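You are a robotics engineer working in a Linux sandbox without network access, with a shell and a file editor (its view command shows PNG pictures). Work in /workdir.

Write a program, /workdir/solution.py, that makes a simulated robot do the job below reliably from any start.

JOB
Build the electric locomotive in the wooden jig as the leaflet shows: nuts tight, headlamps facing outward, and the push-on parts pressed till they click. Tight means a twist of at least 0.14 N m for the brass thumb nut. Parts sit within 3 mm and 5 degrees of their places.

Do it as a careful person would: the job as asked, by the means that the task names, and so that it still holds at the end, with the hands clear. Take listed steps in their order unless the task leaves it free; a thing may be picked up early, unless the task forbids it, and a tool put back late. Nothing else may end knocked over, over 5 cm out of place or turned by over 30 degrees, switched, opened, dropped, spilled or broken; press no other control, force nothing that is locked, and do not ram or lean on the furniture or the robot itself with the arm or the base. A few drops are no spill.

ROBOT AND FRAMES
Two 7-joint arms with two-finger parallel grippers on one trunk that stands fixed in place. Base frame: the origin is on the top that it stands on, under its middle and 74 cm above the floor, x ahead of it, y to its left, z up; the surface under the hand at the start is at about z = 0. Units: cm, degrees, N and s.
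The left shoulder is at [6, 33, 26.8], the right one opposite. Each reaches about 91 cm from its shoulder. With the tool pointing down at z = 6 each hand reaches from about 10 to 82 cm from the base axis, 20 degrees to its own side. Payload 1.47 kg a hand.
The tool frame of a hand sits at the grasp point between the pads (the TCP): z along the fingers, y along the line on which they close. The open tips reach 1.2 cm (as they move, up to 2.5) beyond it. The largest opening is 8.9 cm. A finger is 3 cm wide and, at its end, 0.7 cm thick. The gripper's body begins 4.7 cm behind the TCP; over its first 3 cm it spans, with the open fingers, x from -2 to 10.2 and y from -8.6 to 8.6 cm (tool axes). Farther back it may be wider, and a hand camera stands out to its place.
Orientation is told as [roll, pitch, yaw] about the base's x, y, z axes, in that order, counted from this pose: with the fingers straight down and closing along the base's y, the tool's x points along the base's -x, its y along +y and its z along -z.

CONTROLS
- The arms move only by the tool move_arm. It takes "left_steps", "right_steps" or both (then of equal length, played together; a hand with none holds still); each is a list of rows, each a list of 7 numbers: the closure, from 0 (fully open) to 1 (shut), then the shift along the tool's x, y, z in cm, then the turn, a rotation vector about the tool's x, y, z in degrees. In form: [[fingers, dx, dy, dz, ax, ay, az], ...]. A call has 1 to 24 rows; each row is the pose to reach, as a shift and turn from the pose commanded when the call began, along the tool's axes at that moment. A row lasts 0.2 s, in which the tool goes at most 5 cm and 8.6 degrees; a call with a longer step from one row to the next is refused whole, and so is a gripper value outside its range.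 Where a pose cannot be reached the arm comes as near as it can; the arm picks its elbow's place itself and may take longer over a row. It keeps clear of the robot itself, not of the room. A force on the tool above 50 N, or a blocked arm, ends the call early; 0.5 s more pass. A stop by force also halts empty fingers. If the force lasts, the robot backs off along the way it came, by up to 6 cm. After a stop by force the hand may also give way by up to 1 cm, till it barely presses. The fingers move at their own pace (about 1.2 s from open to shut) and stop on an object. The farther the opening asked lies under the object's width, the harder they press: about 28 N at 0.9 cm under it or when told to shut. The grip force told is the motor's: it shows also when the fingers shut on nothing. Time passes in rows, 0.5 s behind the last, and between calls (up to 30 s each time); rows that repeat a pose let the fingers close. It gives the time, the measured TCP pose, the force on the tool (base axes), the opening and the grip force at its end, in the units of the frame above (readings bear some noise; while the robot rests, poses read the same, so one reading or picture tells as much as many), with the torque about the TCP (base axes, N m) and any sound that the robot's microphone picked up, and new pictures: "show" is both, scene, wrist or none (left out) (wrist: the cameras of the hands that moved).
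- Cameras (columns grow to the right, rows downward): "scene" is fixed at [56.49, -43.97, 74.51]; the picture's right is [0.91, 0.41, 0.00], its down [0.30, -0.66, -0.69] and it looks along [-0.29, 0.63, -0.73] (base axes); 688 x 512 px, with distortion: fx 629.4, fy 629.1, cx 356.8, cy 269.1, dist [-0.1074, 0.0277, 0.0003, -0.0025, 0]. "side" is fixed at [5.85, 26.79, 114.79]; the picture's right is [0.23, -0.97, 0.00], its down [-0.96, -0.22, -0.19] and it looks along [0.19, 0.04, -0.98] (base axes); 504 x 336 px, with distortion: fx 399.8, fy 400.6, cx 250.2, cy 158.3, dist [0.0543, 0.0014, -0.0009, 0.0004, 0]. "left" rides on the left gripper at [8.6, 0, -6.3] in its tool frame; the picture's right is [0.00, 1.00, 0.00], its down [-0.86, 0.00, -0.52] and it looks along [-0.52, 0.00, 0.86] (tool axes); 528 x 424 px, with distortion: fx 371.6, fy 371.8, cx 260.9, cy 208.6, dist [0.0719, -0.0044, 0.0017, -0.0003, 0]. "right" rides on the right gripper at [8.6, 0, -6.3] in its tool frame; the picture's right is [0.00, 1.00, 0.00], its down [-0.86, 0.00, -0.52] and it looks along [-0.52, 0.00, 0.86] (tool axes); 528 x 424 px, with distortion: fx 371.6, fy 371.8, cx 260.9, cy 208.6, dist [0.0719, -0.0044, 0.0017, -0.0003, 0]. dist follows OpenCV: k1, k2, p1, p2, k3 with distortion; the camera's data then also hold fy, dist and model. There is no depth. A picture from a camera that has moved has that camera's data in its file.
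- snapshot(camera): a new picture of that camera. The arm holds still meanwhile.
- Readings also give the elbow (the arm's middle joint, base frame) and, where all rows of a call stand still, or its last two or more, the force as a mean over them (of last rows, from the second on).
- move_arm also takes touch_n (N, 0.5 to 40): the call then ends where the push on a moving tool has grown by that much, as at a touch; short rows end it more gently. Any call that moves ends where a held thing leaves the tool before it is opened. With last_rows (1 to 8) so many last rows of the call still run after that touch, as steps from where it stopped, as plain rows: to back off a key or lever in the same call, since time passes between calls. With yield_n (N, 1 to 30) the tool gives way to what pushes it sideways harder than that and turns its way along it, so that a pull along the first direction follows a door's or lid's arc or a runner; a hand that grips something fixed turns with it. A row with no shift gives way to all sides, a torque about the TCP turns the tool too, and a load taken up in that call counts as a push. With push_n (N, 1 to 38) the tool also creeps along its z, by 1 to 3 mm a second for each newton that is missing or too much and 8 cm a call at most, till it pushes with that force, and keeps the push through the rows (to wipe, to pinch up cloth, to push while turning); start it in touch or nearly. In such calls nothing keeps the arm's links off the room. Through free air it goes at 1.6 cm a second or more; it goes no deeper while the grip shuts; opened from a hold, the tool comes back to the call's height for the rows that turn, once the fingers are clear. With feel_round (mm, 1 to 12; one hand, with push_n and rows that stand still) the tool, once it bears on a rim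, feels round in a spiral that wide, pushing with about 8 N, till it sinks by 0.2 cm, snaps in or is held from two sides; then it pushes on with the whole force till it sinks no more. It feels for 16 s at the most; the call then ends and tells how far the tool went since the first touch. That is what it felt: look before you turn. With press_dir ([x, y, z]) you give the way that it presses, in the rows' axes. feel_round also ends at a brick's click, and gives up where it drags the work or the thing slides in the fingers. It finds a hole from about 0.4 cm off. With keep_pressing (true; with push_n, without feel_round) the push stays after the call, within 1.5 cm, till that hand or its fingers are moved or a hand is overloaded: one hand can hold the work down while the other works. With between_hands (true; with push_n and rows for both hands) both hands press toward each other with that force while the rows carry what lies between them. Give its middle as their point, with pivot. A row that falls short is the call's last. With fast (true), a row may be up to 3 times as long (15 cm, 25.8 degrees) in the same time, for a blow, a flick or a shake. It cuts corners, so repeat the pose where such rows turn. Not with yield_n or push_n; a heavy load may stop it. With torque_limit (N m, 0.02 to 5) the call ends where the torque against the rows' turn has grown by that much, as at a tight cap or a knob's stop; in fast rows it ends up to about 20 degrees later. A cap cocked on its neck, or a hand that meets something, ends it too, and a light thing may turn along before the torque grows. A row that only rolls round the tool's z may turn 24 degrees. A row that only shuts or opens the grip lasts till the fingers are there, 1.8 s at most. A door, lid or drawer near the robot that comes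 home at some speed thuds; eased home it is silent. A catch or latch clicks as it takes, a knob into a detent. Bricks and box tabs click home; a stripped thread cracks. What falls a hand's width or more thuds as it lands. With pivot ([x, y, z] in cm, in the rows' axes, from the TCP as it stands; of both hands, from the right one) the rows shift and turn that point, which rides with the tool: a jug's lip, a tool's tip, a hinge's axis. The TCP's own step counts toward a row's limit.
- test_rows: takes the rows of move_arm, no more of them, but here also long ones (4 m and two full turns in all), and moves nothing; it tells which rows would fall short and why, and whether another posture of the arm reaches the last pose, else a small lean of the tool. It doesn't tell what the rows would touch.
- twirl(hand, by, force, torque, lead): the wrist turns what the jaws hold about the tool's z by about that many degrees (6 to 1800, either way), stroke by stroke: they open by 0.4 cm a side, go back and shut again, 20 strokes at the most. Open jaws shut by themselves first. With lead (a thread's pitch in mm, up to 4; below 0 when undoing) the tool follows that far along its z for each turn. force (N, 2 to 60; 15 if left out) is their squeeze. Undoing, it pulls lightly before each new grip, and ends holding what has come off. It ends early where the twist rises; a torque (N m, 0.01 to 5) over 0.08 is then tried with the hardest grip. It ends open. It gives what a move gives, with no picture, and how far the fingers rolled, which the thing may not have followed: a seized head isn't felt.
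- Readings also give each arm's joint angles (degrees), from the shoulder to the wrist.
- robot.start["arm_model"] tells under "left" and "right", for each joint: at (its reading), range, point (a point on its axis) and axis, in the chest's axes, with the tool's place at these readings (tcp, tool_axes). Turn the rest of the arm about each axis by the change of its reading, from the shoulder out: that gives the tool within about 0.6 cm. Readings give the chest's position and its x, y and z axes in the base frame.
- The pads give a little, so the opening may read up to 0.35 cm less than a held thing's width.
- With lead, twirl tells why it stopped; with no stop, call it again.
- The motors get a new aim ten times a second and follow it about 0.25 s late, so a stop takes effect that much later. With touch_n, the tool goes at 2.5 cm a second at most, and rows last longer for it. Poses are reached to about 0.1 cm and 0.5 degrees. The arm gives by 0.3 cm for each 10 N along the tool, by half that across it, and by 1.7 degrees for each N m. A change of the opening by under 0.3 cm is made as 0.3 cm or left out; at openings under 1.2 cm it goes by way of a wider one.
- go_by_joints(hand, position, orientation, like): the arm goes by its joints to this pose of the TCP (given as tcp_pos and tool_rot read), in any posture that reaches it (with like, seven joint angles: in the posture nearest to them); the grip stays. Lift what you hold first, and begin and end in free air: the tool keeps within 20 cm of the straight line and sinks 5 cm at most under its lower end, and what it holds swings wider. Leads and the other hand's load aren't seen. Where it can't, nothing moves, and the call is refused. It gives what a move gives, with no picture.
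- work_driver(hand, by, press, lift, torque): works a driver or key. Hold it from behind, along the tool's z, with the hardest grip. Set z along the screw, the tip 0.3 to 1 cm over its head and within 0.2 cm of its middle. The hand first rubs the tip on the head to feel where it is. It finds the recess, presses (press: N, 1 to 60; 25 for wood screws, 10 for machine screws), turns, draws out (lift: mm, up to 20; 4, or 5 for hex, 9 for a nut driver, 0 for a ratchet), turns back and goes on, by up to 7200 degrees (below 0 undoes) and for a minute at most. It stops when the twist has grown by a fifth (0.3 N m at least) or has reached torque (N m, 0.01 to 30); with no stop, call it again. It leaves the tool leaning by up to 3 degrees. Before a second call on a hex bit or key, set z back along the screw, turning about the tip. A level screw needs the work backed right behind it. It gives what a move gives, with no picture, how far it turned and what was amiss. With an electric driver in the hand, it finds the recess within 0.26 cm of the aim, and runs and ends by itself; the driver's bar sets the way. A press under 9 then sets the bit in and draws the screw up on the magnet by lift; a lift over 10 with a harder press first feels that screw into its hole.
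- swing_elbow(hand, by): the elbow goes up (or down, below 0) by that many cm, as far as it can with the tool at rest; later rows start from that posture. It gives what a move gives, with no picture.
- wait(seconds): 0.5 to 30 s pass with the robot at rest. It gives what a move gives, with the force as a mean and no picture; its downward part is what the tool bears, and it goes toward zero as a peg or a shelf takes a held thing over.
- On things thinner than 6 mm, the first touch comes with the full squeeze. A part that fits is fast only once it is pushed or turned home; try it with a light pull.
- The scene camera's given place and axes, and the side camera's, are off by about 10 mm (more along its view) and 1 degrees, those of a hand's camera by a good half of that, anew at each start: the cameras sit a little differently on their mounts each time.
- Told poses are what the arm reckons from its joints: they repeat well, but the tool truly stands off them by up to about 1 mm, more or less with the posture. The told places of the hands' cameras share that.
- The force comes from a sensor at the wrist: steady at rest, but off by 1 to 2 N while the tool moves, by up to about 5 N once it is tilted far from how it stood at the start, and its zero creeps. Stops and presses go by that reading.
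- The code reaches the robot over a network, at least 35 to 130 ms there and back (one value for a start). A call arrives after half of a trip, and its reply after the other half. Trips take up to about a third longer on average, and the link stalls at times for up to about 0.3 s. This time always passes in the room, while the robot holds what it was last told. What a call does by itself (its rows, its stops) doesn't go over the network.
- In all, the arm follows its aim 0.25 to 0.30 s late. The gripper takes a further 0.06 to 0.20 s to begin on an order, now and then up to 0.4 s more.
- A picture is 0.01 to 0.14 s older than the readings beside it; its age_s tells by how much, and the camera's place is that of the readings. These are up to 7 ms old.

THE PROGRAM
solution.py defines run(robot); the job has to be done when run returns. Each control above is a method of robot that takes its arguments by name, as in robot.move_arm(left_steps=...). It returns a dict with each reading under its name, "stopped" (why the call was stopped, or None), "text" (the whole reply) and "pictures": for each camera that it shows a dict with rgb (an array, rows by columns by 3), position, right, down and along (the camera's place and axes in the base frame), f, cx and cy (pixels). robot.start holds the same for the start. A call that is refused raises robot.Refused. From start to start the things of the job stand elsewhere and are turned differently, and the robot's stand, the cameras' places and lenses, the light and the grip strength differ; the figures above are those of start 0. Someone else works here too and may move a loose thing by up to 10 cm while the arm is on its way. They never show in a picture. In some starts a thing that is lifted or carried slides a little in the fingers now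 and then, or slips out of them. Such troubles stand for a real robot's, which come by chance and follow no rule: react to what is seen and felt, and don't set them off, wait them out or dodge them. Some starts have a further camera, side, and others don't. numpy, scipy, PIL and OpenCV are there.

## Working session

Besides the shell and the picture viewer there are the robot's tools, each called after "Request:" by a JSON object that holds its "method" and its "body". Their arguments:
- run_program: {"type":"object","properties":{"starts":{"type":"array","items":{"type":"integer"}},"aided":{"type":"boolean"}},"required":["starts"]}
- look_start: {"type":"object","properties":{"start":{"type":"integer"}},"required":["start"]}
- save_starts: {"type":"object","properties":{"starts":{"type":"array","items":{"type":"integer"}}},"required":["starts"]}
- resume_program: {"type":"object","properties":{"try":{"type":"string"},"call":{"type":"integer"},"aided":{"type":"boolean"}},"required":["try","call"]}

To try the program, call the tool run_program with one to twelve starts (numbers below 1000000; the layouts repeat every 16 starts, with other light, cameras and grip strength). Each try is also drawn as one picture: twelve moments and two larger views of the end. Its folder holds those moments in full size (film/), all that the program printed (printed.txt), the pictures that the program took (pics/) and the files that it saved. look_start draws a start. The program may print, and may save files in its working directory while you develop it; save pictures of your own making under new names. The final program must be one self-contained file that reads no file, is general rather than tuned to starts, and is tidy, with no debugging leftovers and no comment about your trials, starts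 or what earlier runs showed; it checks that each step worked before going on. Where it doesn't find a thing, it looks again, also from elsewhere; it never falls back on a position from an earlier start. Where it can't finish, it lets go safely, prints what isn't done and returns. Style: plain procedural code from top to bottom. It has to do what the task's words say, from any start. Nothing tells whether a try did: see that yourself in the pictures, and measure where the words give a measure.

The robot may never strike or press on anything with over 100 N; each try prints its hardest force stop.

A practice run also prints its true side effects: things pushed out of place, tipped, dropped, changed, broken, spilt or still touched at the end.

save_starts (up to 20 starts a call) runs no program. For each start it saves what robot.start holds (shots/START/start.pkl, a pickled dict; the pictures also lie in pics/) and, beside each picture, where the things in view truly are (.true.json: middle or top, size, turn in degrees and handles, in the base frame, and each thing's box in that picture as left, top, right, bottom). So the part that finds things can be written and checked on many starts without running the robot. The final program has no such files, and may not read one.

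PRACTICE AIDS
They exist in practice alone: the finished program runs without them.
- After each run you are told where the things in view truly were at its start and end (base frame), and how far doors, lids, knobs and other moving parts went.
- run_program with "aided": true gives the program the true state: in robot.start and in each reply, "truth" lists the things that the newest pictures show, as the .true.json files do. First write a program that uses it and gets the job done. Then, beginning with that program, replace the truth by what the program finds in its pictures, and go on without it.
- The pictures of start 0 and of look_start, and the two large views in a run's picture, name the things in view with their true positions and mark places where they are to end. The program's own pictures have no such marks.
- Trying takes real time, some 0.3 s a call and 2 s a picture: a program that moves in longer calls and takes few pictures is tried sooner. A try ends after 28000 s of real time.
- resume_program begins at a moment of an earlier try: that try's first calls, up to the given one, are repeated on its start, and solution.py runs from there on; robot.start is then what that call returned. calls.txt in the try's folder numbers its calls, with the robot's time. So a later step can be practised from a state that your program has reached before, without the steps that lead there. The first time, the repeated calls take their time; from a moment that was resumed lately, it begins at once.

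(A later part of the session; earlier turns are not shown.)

```bash
cd /workdir && cat src/k_plan.py
```

```text
# ---------------------------------------------------------------- choosing hand, grip and way

# The pairs of faces by which each part can be held: the axis across them, the two ends of the part along that
# axis, and the span of the faces sideways and upward.
FACES = dict(
    chassis=[("y", -1.2, 1.2, -2.5, 2.5, 0, 1.6)],
    wheelset=[("y", -1.9, 1.9, -0.9, 0.9, 0.55, 2.35), ("x", -1.45, 1.45, 1.5, 1.5, 1.3, 1.6),
              ("x", -1.45, 1.45, -1.5, -1.5, 1.3, 1.6)],
    motor=[("y", -0.85, 0.85, -1.7, 1.7, 0.3, 1.7), ("z", 0, 2.0, -1.7, 1.7, -0.6, 0.6)],
    footplate=[("y", -2.9, 2.9, -3, 3, 0.5, 1.4)],
    disc=[("y", -1.7, 1.7, 0, 0, 0, 1.4)],
    nut=[("y", -1.1, 1.1, 0, 0, 0.22, 1.1)],
    board=[("x", -1.3, 1.3, -2, 2, 0, 1.0), ("y", -2.05, 2.05, -1.3, 1.3, 0, 1.0)],
    speaker=[("y", -1.1, 1.1, 0, 0, 0.9, 1.4)],
    cab=[("y", -2.8, 2.8, -2.5, 2.5, 2, 5.2), ("x", -2.95, 2.95, -2.5, 2.5, 2, 5.2)],
    bonnet=[("y", -2.2, 2.2, -2.5, 2.5, 0.5, 2.45), ("x", -3.1, 3.1, -2, 2, 0.5, 3.0)],
    coupling=[("y", -0.6, 0.6, -0.6, 0.6, 0, 1.5), ("x", -0.6, 1.8, 0, 0, 0, 1.0), ("y", -0.19, 0.19, 1.0, 1.8, 0, 1.0)],
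    roof=[("y", -1.4, 1.4, -2, 2, 1.45, 2.1), ("x", -2.0, 2.0, -1.2, 1.2, 1.45, 2.1), ("x", -3.3, 3.3, -2, 2, 0.6, 1.25)],
    pantograph=[("y", -1.2, 1.2, 0.5, 1.9, 0, 0.8), ("y", -1.2, 1.2, -1.9, -0.5, 0, 0.8),
                ("x", -2.23, 2.23, -0.9, 0.9, 1.5, 1.6)],
    lamp=[("y", -0.6, 0.6, -0.5, 0.5, 0, 1.5), ("x", -0.8, 0.7, -0.25, 0.25, 1.15, 1.65), ("z", 0, 2.0, -0.5, 0.5, 0, 0)])
# The grips that leave room in the seat: the number of the pair of faces, the offset and the height of the fingertips.
FITTING = dict(chassis=[(0, 0, 0.35)], wheelset=[(0, 0, 0.7)], motor=[(0, 0, 1.05)], footplate=[(0, 0, 0.35)],
               disc=[(0, 0, 0.55)], nut=[(0, 0, 0.3)], board=[(0, 0, 0.3)], speaker=[(0, 0, 0.5)],
               cab=[(0, 0, 3.0), (1, 0, 3.0)], bonnet=[(0, 0, 1.0)], coupling=[(0, 1.0, 0.35)],
               roof=[(0, 0, 1.5)], pantograph=[(0, 2.05, 0.2)], lamp=[(0, 0, 0.25)])
GRIP = np.dtype([("tool", float, (4, 4)), ("width", float), ("penalty", float), ("group", int), ("fitting", bool)])
LEANS = (0, 10, 20, 30, 40, 50, 60, 75, 90, 105, 120, 130, 140, 150, 165, 180)
# How the hand may lean: along the faces and, for a part at the limit of reach, a little across them.
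APPROACHES = ([(lean, 0) for lean in LEANS] + [(-lean, 0) for lean in LEANS[1:-1]]
              + [(lean, askew) for lean in (-20, -10, 0, 10, 20) for askew in (-9, 9)])


def tip_places(faces, corners, lean):
    """Places of the fingertips on a pair of faces, with penalties."""
    back = np.array([np.sin(np.radians(lean)), np.cos(np.radians(lean))])
    aside = back[::-1] * [1, -1]
    low, high = np.array(faces[3::2]), np.array(faces[4::2])
    centre, margin = (low + high) / 2, 1.4 * np.abs(aside) + 0.1
    tucked_in = np.clip(centre - 0.7 * back, np.where(back > 0.01, corners.min(0) + margin, -np.inf),
                        np.where(back < -0.01, corners.max(0) - margin, np.inf))
    steps = lattice(np.arange(-2.4, 2.5, 0.3), np.arange(-1.2, 1.5, 0.3), [0])[:, :2]
    tips = np.vstack([tucked_in, centre + steps @ [aside, back]])
    points = low + (high - low) * lattice(*[np.linspace(0.05, 0.95, 8)] * 2, [0])[:, :2] - tips[:, None]
    covered = (np.abs(points @ aside) < 1.3) & (points @ back > 0)
    whole = np.prod(np.maximum(high - low, 0.6))
    area = covered.mean(1) * whole
    off_centre = norm((points * covered[..., None]).sum(1) / (covered.sum(1)[:, None] + 1e-9) + tips - centre, axis=1)
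    penalty = 3 * np.clip(1 - area / min(whole, 0.8), 0, 1) + off_centre + 0.4 * np.abs((tips - centre) @ aside)
    return [(tips[k], penalty[k]) for k in np.flatnonzero(area > min(0.3, 0.4 * whole))]


@cache
def grips_of(kind):
    """Poses of the tool in a part's axes, in groups of like direction."""
    model, found, group = MODELS[kind], [], 0
    for number, faces in enumerate(FACES[kind]):
        axis, near, far = faces[:3]
        width, reach = far - near, pose((0, 0, -tip_depth(far - near)))
        plane = pose((near + far) / 2 * (np.array(list("xyz")) == axis), dict(x=(0, 0, 90), y=(0, 0, 0), z=(90, 0, 0))[axis])
        corners = apply(inv(plane), np.vstack(model["corners"]))[:, ::2]
        for lean, askew in APPROACHES:
            places = [(tip, 1 + 0.7 * number + cost + abs(askew)) for tip, cost in tip_places(faces, corners, lean)]
            places += [(tip, 0) for k, *tip in FITTING[kind] if k == number and lean == askew == 0]
            for flip in (0, 180):
                turned = pose(turn=(0, lean, 0)) @ tool((0, 0, 0), flip) @ reach
                tools = np.array([plane @ flat(x, 0, z) @ turned for (x, z), _ in places])
                clear = depths(model, carried(tools, body_points(width)[::3]).reshape(-1, 3)).reshape(len(tools), -1).min(1) > 0.5
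                edge = carried(inv(tools), model["edge"][thinned(np.arange(len(model["edge"])), 600)])
                between = (np.abs(edge[..., 0]) < 1.7) & (edge[..., 2] < tip_depth(width))
                clear &= ~(between & (np.abs(edge[..., 1]) > width / 2 + 0.1)).any(1)
                tools = tools @ inv(turned) @ pose(turn=(askew, 0, 0)) @ turned
                found += [(T, width, cost, group, cost == 0) for T, (_, cost), ok in zip(tools, places, clear) if ok]
                group += 1
    return np.array(found, GRIP)


def finger_room(poses, width, maps):
    """The room that the fingers have, opened a little or well beyond a width."""
    return np.array([hand_room(poses, finger_points(min(width + spare, WIDEST)), maps, -1) for spare in (0.6, 1.4)])


def off_the_table(places, grips):
    """For each place of a part and each grip: whether the hand leans no more than it can and stays off the table."""
    x, y, z, height = np.moveaxis((places[:, None] @ grips["tool"])[..., 2, :], -1, 0)
    tips = height + z * tip_depth(grips["width"]) - 1.4 * np.abs(x) - (grips["width"] / 2 + 1.4) * np.abs(y)
    body = height + np.minimum(10.8 * x - 6.2 * z, -5.5 * x - 8.1 * z)
    return (z < -0.45) & (x > -0.68) & (np.abs(y) < 0.2) & (tips > 0.06) & (body > 0.5)


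def hand_costs(places, grips, maps, seats=False):
    """For each place of a part and each grip: how cramped the hand is (infinite where it has no room)."""
    poses = places[:, None] @ grips["tool"]
    cost = np.where(off_the_table(places, grips) & (grips["fitting"] | (not seats)), 0.0, np.inf)
    for width in set(grips["width"]):
        chosen = np.isfinite(cost) & (grips["width"] == width)
        body = hand_room(poses[chosen], body_points(min(width + 1.0, WIDEST)), maps, 0.5)
        fingers = np.ones((2, len(body))) if seats else finger_room(poses[chosen], width, maps)
        cramped = 0.6 * np.clip(2 - body, 0, 2) + 2 * np.clip(0.75 - fingers, 0, 1).sum(0) + np.abs(poses[chosen, 2, 0])
        cost[chosen] = np.where((body > 0.3) & (fingers[0] > 0), cramped + 8 * (fingers[0] < 0.2), np.inf)
    return cost


def grip_costs(places, grips, maps, seats=False):
    """For each place of a part, hand and grip: how awkward it is to hold the part there and to lift it."""
    poses, cost = places[:, None] @ grips["tool"], hand_costs(places, grips, maps, seats)
    costs = np.stack([cost, cost], 1)
    for k, hand in enumerate(HANDS):
        parked, angles = inverse(other(hand), parking(other(hand)))[0], np.zeros((*cost.shape, 7))
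        costs[:, k][norm(poses[..., :3, 3] - 25 * poses[..., :3, 2] - shoulder(hand), axis=-1) > 72] = np.inf
        for height in (7.5, 0):
            chosen = np.isfinite(costs[:, k])
            if chosen.any():
                angles[chosen], strain = inverse(hand, raised(poses[chosen], height), None if height else angles[chosen], 7.5)
                clear = arm_room(hand, angles[chosen], maps, parked)
                costs[:, k][chosen] += np.where(clear > 0.3, 0.5 * strain + 0.3 * np.clip(3 - clear, 0, 3), np.inf)
    return costs.reshape(len(places), 2 * len(grips))


def worth_trying(grips, starts, maps, rests=()):
    """The fitting grips and the best of each group for taking a part to some rests, or from one rest to another."""
    costs = [hand_costs(starts, grips, maps)]
    if rests:
        there = np.where(off_the_table(np.array(rests), grips), 0, np.inf)
        costs = [costs[0] + cost for cost in there] + [there[k] + there[:k] for k in range(len(rests))]
    costs, keep = np.vstack(costs) + grips["penalty"], grips["fitting"].copy()
    for group in set(grips["group"][np.isfinite(costs).any(0)]):
        own = np.where(grips["group"] == group, costs, np.inf)
        keep[own.argmin(1)[np.isfinite(own).any(1)]] = True
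    return grips[keep]


def free_places(thing, rests, maps):
    """Poses on the table with room round them, well off the jig: near the part, between the arms and before each."""
    floor, kind = np.insert(GRID, 2, 0, -1), thing["kind"]
    by_the_jig = (np.abs(apply(inv(state["things"][0]["pose"]), floor)[..., :2]) < (15, 7)).all(-1)
    taken = (maps[0][..., 0] > 0) | ~work_area() | (GRID[..., 0] < 4) | (fixed_room(floor) < 2) | by_the_jig
    distance = cv2.distanceTransform(np.uint8(~taken), cv2.DIST_L2, 5) * CELL - norm(extent(kind)[:2]) / 2
    spots = []
    for anchor in (middle(kind, thing["pose"])[:2], (40, 0), (20, 0), (40, 30), (40, -30), (25, 60)):
        cost = norm(GRID - anchor, axis=-1) + 5 * np.clip(5 - distance, 0, None) + 50 * np.clip(1.5 - distance, 0, None)
        spot = GRID.reshape(-1, 2)[cost.argmin()]
        if all(norm(spot - other_spot) > 6 for other_spot in spots):
            spots.append(spot)
    places = np.vstack([placements(spots, range(0, 360, 45), rest) for rest in rests])
    return places[hand_room(places, thinned(MODELS[kind]["skin"], 300), maps, -1) >= 1]


def ways_to_take(thing):
    """The poses in which to think of a part. A round one can be taken all round, or across where it leans."""
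    kind, T = thing["kind"], thing["pose"]
    if kind not in ROUND:
        return T[None]
    return likenesses(kind, T @ flat(0, 0, 0, np.degrees(np.arctan2(-T[2, 1], -T[2, 0]))))[:12]


def set_down_as_it_is(kind, T):
    return resting(kind, gap(np.eye(4), T)[3:])


def setback_costs(thing, grips):
    """For each hand and grip: a penalty for the times that it went wrong with a part in this place."""
    costs = np.zeros((2, len(grips)))
    for move in state["setbacks"]:
        if move["thing"]["kind"] == thing["kind"] and norm(move["start"][:3, 3] - thing["pose"][:3, 3]) < 2:
            costs[HANDS.index(move["hand"]), grips["group"] == move["group"]] += 3
    return costs.ravel()


def plan(thing, seats, direct=True):
    """The first move on the easiest way of a part to one of its seats, with stops on the table where needed or asked."""
    kind, maps, starts = thing["kind"], obstacles(thing), ways_to_take(thing)
    goals = np.vstack([likenesses(kind, seat) for seat in seats])
    seated = len(goals)
    grips = grips_of(kind)[grips_of(kind)["fitting"]]
    taking = grip_costs(starts, grips, maps) + setback_costs(thing, grips)
    leaving = grip_costs(goals, grips, maps, seats=True)
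    if (taking.min(0) + leaving.min(0)).min() > 7 or not direct:
        lying = set_down_as_it_is(kind, starts[0])
        rests = [resting(kind, UPRIGHT[0])] + [lying] * int(lying[2, 2] < 0.9)
        rests += [resting(kind, turn) for turn in any_way_up(kind)[1:] if lying[2, 2] < -0.5 < pose(turn=turn)[2, 2]]
        grips = worth_trying(grips_of(kind), starts, maps, rests)
        penalty = np.tile(grips["penalty"], 2)
        taking = grip_costs(starts, grips, maps) + penalty + setback_costs(thing, grips)
        leaving = grip_costs(goals, grips, maps, seats=True)
        stops = free_places(thing, rests, maps if direct else obstacles())
        at_stops = grip_costs(stops, grips, maps)
        at_stops += 0.02 * norm(stops[:, :2, 3] - starts[0, :2, 3], axis=1)[:, None]
        onward = np.full(len(stops), np.inf)
        for _ in range(4):
            onward = 5 + (at_stops + penalty + np.minimum(leaving.min(0), (at_stops + onward[:, None]).min(0, initial=np.inf))).min(1)
        leaving = np.vstack([leaving + (0 if direct else np.inf), at_stops + onward[:, None]])
        goals = np.vstack([goals, stops])
    total = taking.min(0) + leaving.min(0)
    best = total.argmin()
    grip, goal = grips[best % len(grips)], leaving[:, best].argmin()
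    return dict(thing=thing, cost=total[best], hand=HANDS[best // len(grips)], grip=grip["tool"], width=grip["width"],
                group=grip["group"], start=starts[taking[:, best].argmin()], goal=goals[goal], seated=goal < seated)


def cost_of_taking(thing, *gone, planned=()):
    """The cost of the easiest grip on a loose part, with some things gone or more solids in their planned places."""
    maps, starts = obstacles(thing, *gone, planned=planned), ways_to_take(thing)
    grips = worth_trying(grips_of(thing["kind"]), starts, maps)
    return (grip_costs(starts, grips, maps) + np.tile(grips["penalty"], 2)).min()
```

```bash
cd /workdir && cat src/l_handle.py src/m_seat.py src/n_job.py
```

```text
# ---------------------------------------------------------------- taking a part and putting it down

# Where a part that has slid in the fingers is looked for: shifts along the tool's x and z, and a turn between the pads.
SLIDES = ((0, 0, 0), (0, 0.35, 0), (0, 0.8, 0), (-0.35, 0, 0), (0, 0.1, 8), (0, 0.1, -8), (0, 0.3, 17), (0, 0.3, -17))


def creep(hand, goal, step=0.3, touch=3.0):
    """Moves slowly, no farther than to a touch. Returns whether it got there."""
    return not glide(hand, goal, step, touch_n=touch)["stopped"]


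def rise(hand, height):
    goal = raised(hand_pose(hand), height)
    checked(hand, glide(hand, goal, step=1.0), goal)


def nearest_likeness(kind, T, wanted):
    """The pose in which a part looks as it does in T and that is turned most like another."""
    if kind in ROUND:
        turn = (inv(T) @ wanted)[:2, :2]
        return T @ flat(0, 0, 0, np.degrees(np.arctan2(turn[1, 0] - turn[0, 1], turn.trace())))
    return max(likenesses(kind, T), key=lambda P: (P[:3, :3] * wanted[:3, :3]).sum())


def offset(kind, A, B):
    """How far apart two poses of a part are, in cm and in degrees."""
    return norm(middle(kind, A) - middle(kind, B)), norm(gap(A, nearest_likeness(kind, B, A))[3:])


def relocate(thing, view):
    """Fits a loose part anew near its last place. Returns whether it is there."""
    kind, T = thing["kind"], thing["pose"]
    cover([view], surroundings(thing))
    here = middle(kind, T) * [1, 1, 0]
    rests = [pose(-here) @ T]
    if kind == "lamp" and abs(T[2, 1]) > 0.9:
        rests.append(resting(kind, (-90 * np.sign(T[2, 1]), 0, 0)))
    places = here + lattice(*[(0, -0.7, 0.7)] * 2, [0])
    poses = [T] + [P for rest in rests for P, _ in likely_poses(kind, rest, places, [view])]
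    best = max((judged(kind, P, [view]) for P in poses), key=lambda guess: guess["merit"])
    if best["merit"] > 0.22:
        thing["pose"] = nearest_likeness(kind, best["pose"], T)
    return best["merit"] > 0.22


def viewpoints(hand, thing, grasp):
    """Poses near a grasp from which the camera has a part in full view, the best first."""
    point, near = middle(thing["kind"], thing["pose"]), 16 + 0.5 * extent(thing["kind"]).max()
    tilt = np.degrees(np.arcsin(grasp[2, 0]))
    aimed = [looking_at(hand, point, near + farther, yaw_of(grasp) + turn, max(tilt, least))
             for least in (-5, -15, -25, -45) for turn in (0, 40, -40) for farther in (0, 5, 11)]
    return aimed + [raised(grasp, height) @ flat(0, 0, -back) for back, height in ((5, 3), (2, 4), (0, 7.5), (0, 4))]


def roomy_opening(grasp, width, *but):
    """How far the fingers can open round a part without meeting its neighbours."""
    maps = obstacles(*but)
    openings = np.minimum(width + np.array([0.5, 0.8, 1.1, 1.4]), WIDEST)
    rooms = [min(hand_room(grasp[None], finger_points(opening), maps, -1)[0], 0.5) for opening in openings]
    return openings[len(rooms) - 1 - np.argmax(rooms[::-1])]


def holds(hand, width):
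    return state["closure"][hand] == 1 and abs(opening_of(hand) - width) < 0.3


def held_pose():
    return hand_pose(state["held"]["hand"]) @ state["held"]["grip"]


def fit_in_hand(view, kind, grip, spread, slides=SLIDES[:1]):
    """Fits a part between the fingers to a picture. Returns its pose in the tool's axes and how well that matches."""
    pads, found = pose((0, 0, tip_depth(view["opening"]) - 0.5)), []
    for x, z, turn in slides:
        slid = bool(x or z or turn)
        guess = view["tool"] @ pads @ pose((x, 0, z), (0, turn, 0)) @ inv(pads) @ grip
        change, match = refine([(kind, guess)], [view], spread, (12, 9) * slid + (7, 4, 2.5, 1.5, 1.2),
                               solids_of(assembly()), 500, view["tool"])
        found.append((nearest_likeness(kind, inv(view["tool"]) @ change @ guess, grip), match - 0.08 * slid))
    return max(found, key=lambda fit: fit[1])


def check_grip():
    """Looks at the held part. Returns the picture and whether the part still sits in the fingers as it was taken."""
    held = state["held"]
    kind, view, match = held["thing"]["kind"], look(held["hand"]), 1.0
    if not holds(held["hand"], held["width"]):
        raise Trouble(f"the {kind} is no longer in the fingers")
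    shown, possible = (len(visible_edges(view, MODELS[kind], view["tool"] @ held["grip"], blockers))
                       for blockers in (solids_of(assembly()), ()))
    if shown > 0.7 * possible:
        held["grip"], match = fit_in_hand(view, kind, held["grip"], (0.2, 0.1, 0.003, 0.2, 2, 1), SLIDES)
    covered = silhouette(view, [(kind, view["tool"] @ held["grip"])]) | finger_mask(view)
    view["screened"] = cv2.dilate(covered, np.ones((13, 13), np.uint8))
    shift, turn = offset(kind, held["taken"], held["grip"])
    return view, shift < 0.2 and turn < 3 and match > 0.45 * held["match"]


def squared(grip, width):
    """A part's pose in the tool's axes once the pads have set its faces flat against them."""
    across = grip[:3, np.abs(grip[1, :3]).argmax()]
    pads = pose((0, 0, tip_depth(width) - 0.5))
    return pads @ pose(turn=np.degrees(np.cross(across * np.sign(across[1]), (0, 1, 0)))) @ inv(pads) @ grip


def take(hand, thing, width):
    """Shuts the fingers on the part between them, checks that they have it and sees how it sits."""
    set_fingers(hand, 0)
    view, kind = look(hand), thing["kind"]
    grip, match = fit_in_hand(view, kind, squared(inv(view["tool"]) @ thing["pose"], width), (0.1, 0.1, 0.003, 0.1, 0.1, 2))
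    if not holds(hand, width) or match < 0.22:
        raise Trouble(f"the fingers did not get the {kind} as they should")
    state["held"] = dict(hand=hand, thing=thing, width=width, grip=grip, taken=grip, match=match)


def pick_up(move):
    """Takes a part as planned. Returns False if a blocked way or a close look calls for a new plan."""
    hand, thing = move["hand"], move["thing"]
    kind, thing["pose"] = thing["kind"], move["start"]
    park(other(hand))
    if not travel_to_any(hand, viewpoints(hand, thing, thing["pose"] @ move["grip"])):
        state["setbacks"] += [move, move]
        return False
    set_fingers(hand, np.clip(move["width"] + 1.4, 5.0, WIDEST))
    if not relocate(thing, look(hand)):
        forget(thing)
        raise Trouble(f"the {kind} is not where it was")
    if norm(gap(move["start"], thing["pose"]) * [1, 1, 1, 0.08, 0.08, 0.08]) > 1.0:
        return False
    grasp = thing["pose"] @ move["grip"]
    set_fingers(hand, roomy_opening(grasp, move["width"], thing))
    travel(hand, raised(grasp, 4.0))
    if not find_way(hand, raised(move["goal"] @ move["grip"], 7.5), obstacles(thing)):
        state["setbacks"] += [move, move]
        return False
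    if not creep(hand, grasp):
        raise Trouble(f"the fingers met something on their way to the {kind}")
    take(hand, thing, move["width"])
    rise(hand, 2.0)
    return True


def let_go(place, spare, height):
    held, state["held"] = state["held"], None
    held["thing"]["pose"] = place
    set_fingers(held["hand"], min(opening_of(held["hand"]) + spare, WIDEST))
    rise(held["hand"], height)


def put_down(place):
    """Stands the held part on the table."""
    held = state["held"]
    travel(held["hand"], raised(place @ inv(held["grip"]), 2.5))
    check_grip()
    goal = place @ inv(held["grip"])
    if goal[2, 2] > -0.4 or norm(gap(hand_pose(held["hand"]), goal)[3:]) > 12:
        goal = pose(place[:3, 3] - held_pose()[:3, 3]) @ hand_pose(held["hand"])
    creep(held["hand"], raised(goal, -1.0), 0.2, 2.0)
    if held_pose()[2, 3] > place[2, 3] + 1.5:
        raise Trouble(f"something is in the way of the {held['thing']['kind']} on the table")
    let_go(place, roomy_opening(goal, held["width"]) - held["width"], 4.0)


# ---------------------------------------------------------------- fitting a part

# The leaflet's steps. Each part has what it sits on, its distance from the middle (a pair has one each way), its
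# height over the underside of the chassis, and how far it has to be lifted to come clear of its seat.
STEPS = dict(chassis=("jig", 0, 0, 1.2), wheelset=("chassis", 3.6, -0.35, 3.15), motor=("chassis", 0, 1.2, 1.6),
             footplate=("chassis", 0, 1.5, 2.7), disc=("chassis", 6.4, 3.1, 2.4), nut=("chassis", 6.4, 4.5, 1.0),
             board=("footplate", 0, 3.1, 0.65), speaker=("board", 0, 4.1, 0.7), cab=("footplate", 0, 3.1, 2.4),
             bonnet=("footplate", 6.07, 3.1, 5.2), coupling=("footplate", 10.75, 1.98, 0.95),
             roof=("cab", 0, 7.7, 0.6), pantograph=("roof", 0, 9.8, 0.6), lamp=("bonnet", 8.07, 6.3, 0.7))
# How far over its seat the hand leaves a part that it cannot take all the way down.
LEFT_HIGH = dict(motor=0.55, nut=0.5)
# The parts that click, each with the opening and the height at which the fingertips can press on it.
PUSH_ON = dict(board=(1.0, 1.0), speaker=(0, 1.4), roof=(1.0, 2.1), pantograph=(0, 2.66), lamp=(0, 2.0))
TIGHT = 0.2


def assembly():
    return [thing for thing in state["things"] if "seat" in thing]


def seats_of(kind):
    """A part's seats in the jig's axes."""
    _, x, z, _ = STEPS[kind]
    return [flat(0, 0, 2.6, yaw) @ flat(x, 0, z) for yaw in ((0, 180) if x else (0,))]


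def open_seats(kind):
    taken = [thing["seat"][:3, 3] for thing in assembly() if thing["kind"] == kind]
    return [seat for seat in seats_of(kind) if all(norm(seat[:3, 3] - place) > 1 for place in taken)]


def host_of(kind, seat):
    """The fitted part that a seat is on; until there is one, the jig."""
    hosts = [thing for thing in assembly() if thing["kind"] == STEPS[kind][0]]
    return min(hosts or assembly()[:1], key=lambda host: norm(host["seat"][:3, 3] - seat[:3, 3]))


def seat_pose(kind, seat):
    host = host_of(kind, seat)
    return host["pose"] @ inv(host["seat"]) @ seat


def sight_assembly(views, host):
    """Fits all that is built so far to pictures, then one part of it by itself. Returns whether it was found."""
    built = assembly()
    change, match = refine(solids_of(built), views, (0.4, 0.4, 0.003, 0.003, 0.003, 0.7), (14, 9, 6, 4, 2.5, 1.5, 1.2),
                           (), 600, host["pose"])
    if match < 0.2:
        return False
    for thing in built:
        thing["pose"] = change @ thing["pose"]
    rest = solids_of(thing for thing in built if thing is not host)
    change, _ = refine(solids_of([host]), views, (0.03, 0.03, 0.003, 0.003, 0.003, 0.2), (2.5, 1.5, 1.2), rest, 900, host["pose"])
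    host["pose"] = change @ host["pose"]
    return True


def line_up(seat, views):
    """Looks at the held part and at its seat. Returns the pose of the tool at which the part would be home."""
    kind = state["held"]["thing"]["kind"]
    view, steady = check_grip()
    if not steady:
        raise Trouble(f"the {kind} has slid in the fingers")
    views.append(view)
    if not sight_assembly(views, host_of(kind, seat)):
        raise Trouble("the locomotive does not look as it should")
    return nearest_likeness(kind, seat_pose(kind, seat), held_pose()) @ inv(state["held"]["grip"])


def bring_over(hand, seat, goal):
    """Carries the held part to just over its seat, with a look from the side and one from there."""
    kind, views = state["held"]["thing"]["kind"], []
    lead, beside = STEPS[kind][3], 7.5 if extent(kind).max() > 10 else 3.0
    outward = pose(0.3 * goal[:3, 0] * (kind == "bonnet"))
    if not travel_to_any(hand, [raised(goal @ inv(state["held"]["grip"]), lead + up) @ flat(0, side * beside)
                                for up in (5, 8, 2.2) for side in (1, -1, 0)]):
        raise Trouble(f"the {hand} arm has no way to the seat of the {kind}")
    above = outward @ raised(line_up(seat, views), lead + 0.6)
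    high = at_height(above, hand_pose(hand)[2, 3])
    checked(hand, glide(hand, high, 2.0), high)
    if not creep(hand, above, 0.5):
        raise Trouble(f"the {kind} met something over its seat")
    home = line_up(seat, views)
    creep(hand, outward @ raised(home, lead + 0.3))
    if kind == "bonnet" and creep(hand, outward @ raised(home, 0.8)):
        creep(hand, raised(home, 0.8), 0.1)
    return home


def bear_down(hand, force):
    """Pushes lightly, giving way sideways, until the hand sinks no more."""
    for _ in range(5):
        before = hand_pose(hand)[2, 3]
        stand_still(hand, 6, push_n=force, yield_n=1)
        if before - hand_pose(hand)[2, 3] < 0.08:
            return


def lower_into_seat(hand, home):
    """Lets the held part down; where it catches, it is felt into place."""
    kind = state["held"]["thing"]["kind"]
    low_enough = home[2, 3] + LEFT_HIGH.get(kind, 0) + (0.33 if kind in PUSH_ON else 0.3)
    for width in (3, 5):
        creep(hand, raised(home, LEFT_HIGH.get(kind, 0) - 0.3), 0.15, 2.5)
        bear_down(hand, 4)
        if hand_pose(hand)[2, 3] > low_enough:
            stand_still(hand, 8, push_n=5 if kind in LEFT_HIGH else 8, feel_round=width)
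            bear_down(hand, 4)
        if hand_pose(hand)[2, 3] <= low_enough:
            return
        stand_still(hand, 6, push_n=1, yield_n=1)
        rise(hand, 0.5)
        creep(hand, at_height(home, hand_pose(hand)[2, 3]), 0.15)
    raise Trouble(f"the {kind} does not go into its seat")


def press(hand, clicks, give):
    """Pushes harder and harder until a click is heard, or until the fingers slide."""
    top = hand_pose(hand)[2, 3]
    for force in (10, 14, 18, 22, 26, 30, 34):
        if state["clicks"] > clicks or hand_pose(hand)[2, 3] < top - 0.3:
            break
        stand_still(hand, 8, push_n=force, yield_n=give)
    stand_still(hand, 6, push_n=6, yield_n=1)


def press_from_above(hand, thing, home, clicks):
    """Presses a part home with the fingertips."""
    opening, top = PUSH_ON[thing["kind"]]
    set_fingers(hand, opening)
    goal = pose(thing["pose"][:3, 3] + (top + tip_depth(opening)) * UP - home[:3, 3]) @ home
    creep(hand, at_height(goal, hand_pose(hand)[2, 3]), 0.5)
    creep(hand, raised(goal, 0.8), 0.5)
    creep(hand, raised(goal, -0.3), 0.15, 2.5)
    press(hand, clicks, 5)
    stand_still(hand, 6, push_n=1, yield_n=1)
    set_fingers(hand, opening + 0.6)
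    rise(hand, 4.0)


def tighten(hand):
    """Screws the held nut down. Returns whether it came tight; the fingers end open."""
    for _ in range(6):
        if "torque" in str(command("twirl", hand=hand, by=1800, force=20, torque=TIGHT, lead=0.8)["stopped"]):
            return True
    return False


def sits_well(thing, views):
    """Whether pictures show a part in its seat."""
    rest = solids_of(known for known in assembly() if known is not thing)
    change, match = refine(solids_of([thing]), views, (0.1, 0.1, 0.1, 1, 1, 2), (7, 4, 2.5, 1.5, 1.2), rest, 900, thing["pose"])
    shift, turn = offset(thing["kind"], thing["pose"], change @ thing["pose"])
    return match > 0.3 and shift < 0.3 and turn < 4


def inspect(hand, thing):
    """Checks a part that was just fitted, from where the hand is and if need be from two more sides."""
    set_fingers(hand, 6.0)
    kind, start = thing["kind"], hand_pose(hand)
    for turn in (0, 30, -30):
        goal = looking_at(hand, middle(kind, thing["pose"]), 20, yaw_of(start) + turn, 0)
        if turn == 0 or travel_to_any(hand, [goal]):
            view = look(hand)
            if sight_assembly([view], host_of(kind, thing["seat"])) and sits_well(thing, [view]):
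                return True
    return False


def take_out(hand, thing, grasp, width):
    """Takes a part again that does not sit as it should."""
    del thing["seat"]
    set_fingers(hand, min(width + 1.0, WIDEST))
    travel(hand, raised(grasp, 5.0))
    creep(hand, grasp)
    take(hand, thing, width)
    raise Trouble(f"the {thing['kind']} does not sit as it should")


def fit_part(goal):
    """Puts the held part into its seat, makes it fast and checks it."""
    hand, thing, width = (state["held"][key] for key in ("hand", "thing", "width"))
    kind, clicks = thing["kind"], state["clicks"]
    seat = min(open_seats(kind), key=lambda seat: norm(seat_pose(kind, seat)[:3, 3] - goal[:3, 3]))
    home = bring_over(hand, seat, goal)
    lower_into_seat(hand, home)
    if kind in PUSH_ON:
        press(hand, clicks, 1)
    stand_still(hand, 6, push_n=2 if kind == "nut" else 1, yield_n=1)
    if kind == "nut" and not tighten(hand):
        state["faults"].append("a nut did not come tight")
    grasp = hand_pose(hand)
    thing["seat"] = seat
    let_go(seat_pose(kind, seat), 0.6, 5.0)
    if kind in PUSH_ON and state["clicks"] == clicks:
        press_from_above(hand, thing, home, clicks)
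    fast = kind == "nut" or state["clicks"] > clicks
    if not inspect(hand, thing) or kind in PUSH_ON and not fast:
        if not fast:
            take_out(hand, thing, grasp, width)
        state["faults"].append(f"a {kind} is fast but may not sit true")


# ---------------------------------------------------------------- the job

def begin(robot):
    state.update(robot=robot, reading=robot.start, arms=robot.start["arm_model"], chest=np.array(robot.start["chest position"]),
                 closure=dict.fromkeys(HANDS, 0.0), zoom=dict.fromkeys(HANDS, 1.0), wood={}, things=[], held=None, move=None,
                 clicks=0, setbacks=[], faults=[], walls=(60, 56), leaflet=flat(200, 0), dice=np.random.default_rng(0),
                 clutter=np.zeros(GRID.shape[:2], np.float32))
    state["told mount"] = {hand: inv(hand_pose(hand)) @ told_pose(robot.start["pictures"][hand]) for hand in HANDS}
    state["mount"] = dict(state["told mount"])


def plan_for(thing, direct=True):
    return plan(thing, [seat_pose(thing["kind"], seat) for seat in open_seats(thing["kind"])], direct)


def hemmed_in(thing):
    """Whether the growing locomotive would make a part near the jig much harder to take than it is now."""
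    jig, kinds = state["things"][0]["pose"], list(STEPS)
    if thing.get("roomy") or (np.abs(apply(inv(jig), middle(thing["kind"], thing["pose"]))[:2]) > (19, 11)).any():
        return False
    built = [(kind, jig @ seat) for kind in kinds[:kinds.index(thing["kind"]) + 1] for seat in seats_of(kind)]
    later = cost_of_taking(thing, planned=built)
    thing["roomy"] = later < 5
    return not thing["roomy"] and cost_of_taking(thing) + 2 < later


def in_the_way_of(thing):
    """The neighbours that keep the hand from a part, the likeliest first."""
    def distance(known):
        return norm(middle(known["kind"], known["pose"]) - middle(thing["kind"], thing["pose"])) - extent(known["kind"]).max() / 2
    near = sorted((known for known in loose() if known is not thing and distance(known) < 9), key=distance)
    if cost_of_taking(thing, *near) > cost_of_taking(thing) - 2:
        return []
    return sorted(near, key=lambda known: cost_of_taking(thing, known))


def next_move(kind):
    """The next move for a step. Parts that soon would be hard to take, or that are in the way, are moved first."""
    if not loose(kind):
        raise Trouble(f"no {kind} is in sight")
    asides = [thing for thing in loose() if thing["kind"] != kind and hemmed_in(thing)]
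    moves = [plan_for(thing) for thing in loose(kind)]
    best = min(moves, key=lambda move: move["cost"])
    if best["cost"] == np.inf:
        asides += [known for move in moves for known in in_the_way_of(move["thing"])]
    return next((move for move in (plan_for(thing, direct=False) for thing in asides) if move["cost"] < np.inf), best)


def advance(kind):
    move = state["move"] = next_move(kind)
    if move["cost"] == np.inf:
        raise Trouble(f"the {kind} cannot be reached")
    if pick_up(move):
        (fit_part if move["seated"] else put_down)(move["goal"])
    state["move"] = None


def come_free():
    """Puts a held part back on the table and lifts the hands clear. Returns where a part was lost, if one was."""
    held, lost_at = state["held"], None
    if held:
        stand_still(held["hand"], 3)
        if holds(held["hand"], held["width"]):
            rise(held["hand"], STEPS[held["thing"]["kind"]][3] + 1.0)
            return put_down(state["move"]["start"])
        lost_at, state["held"] = held_pose()[:3, 3], None
        forget(held["thing"])
    for hand in HANDS:
        if hand_pose(hand)[2, 3] < 20:
            set_fingers(hand, min(opening_of(hand) + 0.6 * (state["closure"][hand] == 1), WIDEST))
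            rise(hand, 4.0)
    return lost_at


def recover(count):
    """Clears up after a mishap and looks at the table again: where it happened and, if a part stays missing, all over."""
    move, was_held = state["move"], bool(state["held"])
    lost_at = come_free()
    state["move"] = None
    if move:
        state["setbacks"].append(move)
        if lost_at is not None or not was_held:
            search(move["thing"]["pose"][:3, 3] if lost_at is None else lost_at, 25 * (count % 3))
    if not move or move["thing"]["kind"] in missing():
        update_map(whole_tour((0, 6, -5)[count % 3]), work_area())


def do_step(kind):
    """Fits the parts of one step of the leaflet, recovering from a fair number of mishaps."""
    mishaps, upset = 0, False
    for _ in range(40):
        try:
            if upset:
                recover(mishaps)
            upset = False
            if not open_seats(kind):
                return
            advance(kind)
        except Trouble as trouble:
            mishaps, upset = mishaps + 1, True
            if mishaps > 10:
                raise
            print(f"Trying again, as {trouble}.")
    raise Trouble(f"the {kind} does not get to its seat")


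def stand_down():
    """Lets go of anything that is still held, on the table or else just where it is, and parks both arms."""
    try:
        come_free()
    except Trouble:
        held = state["held"]
        if held:
            creep(held["hand"], raised(hand_pose(held["hand"]), -hand_pose(held["hand"])[2, 3]), 0.5)
            let_go(held_pose(), 1.0, 5.0)
    for hand in HANDS:
        park(hand)


def run(robot):
    begin(robot)
    try:
        first_survey()
        if missing():
            update_map(whole_tour(6), work_area())
        for kind in STEPS:
            do_step(kind)
    except Trouble as trouble:
        print(f"Giving up, as {trouble}.")
    try:
        stand_down()
    except Trouble as trouble:
        state["faults"].append(f"the arms are not parked, as {trouble}")
    faults = [f"a {kind} is not fitted" for kind in STEPS if open_seats(kind)] + state["faults"]
    print("Not done: " + "; ".join(faults) + "." if faults else "The locomotive is built.")
```

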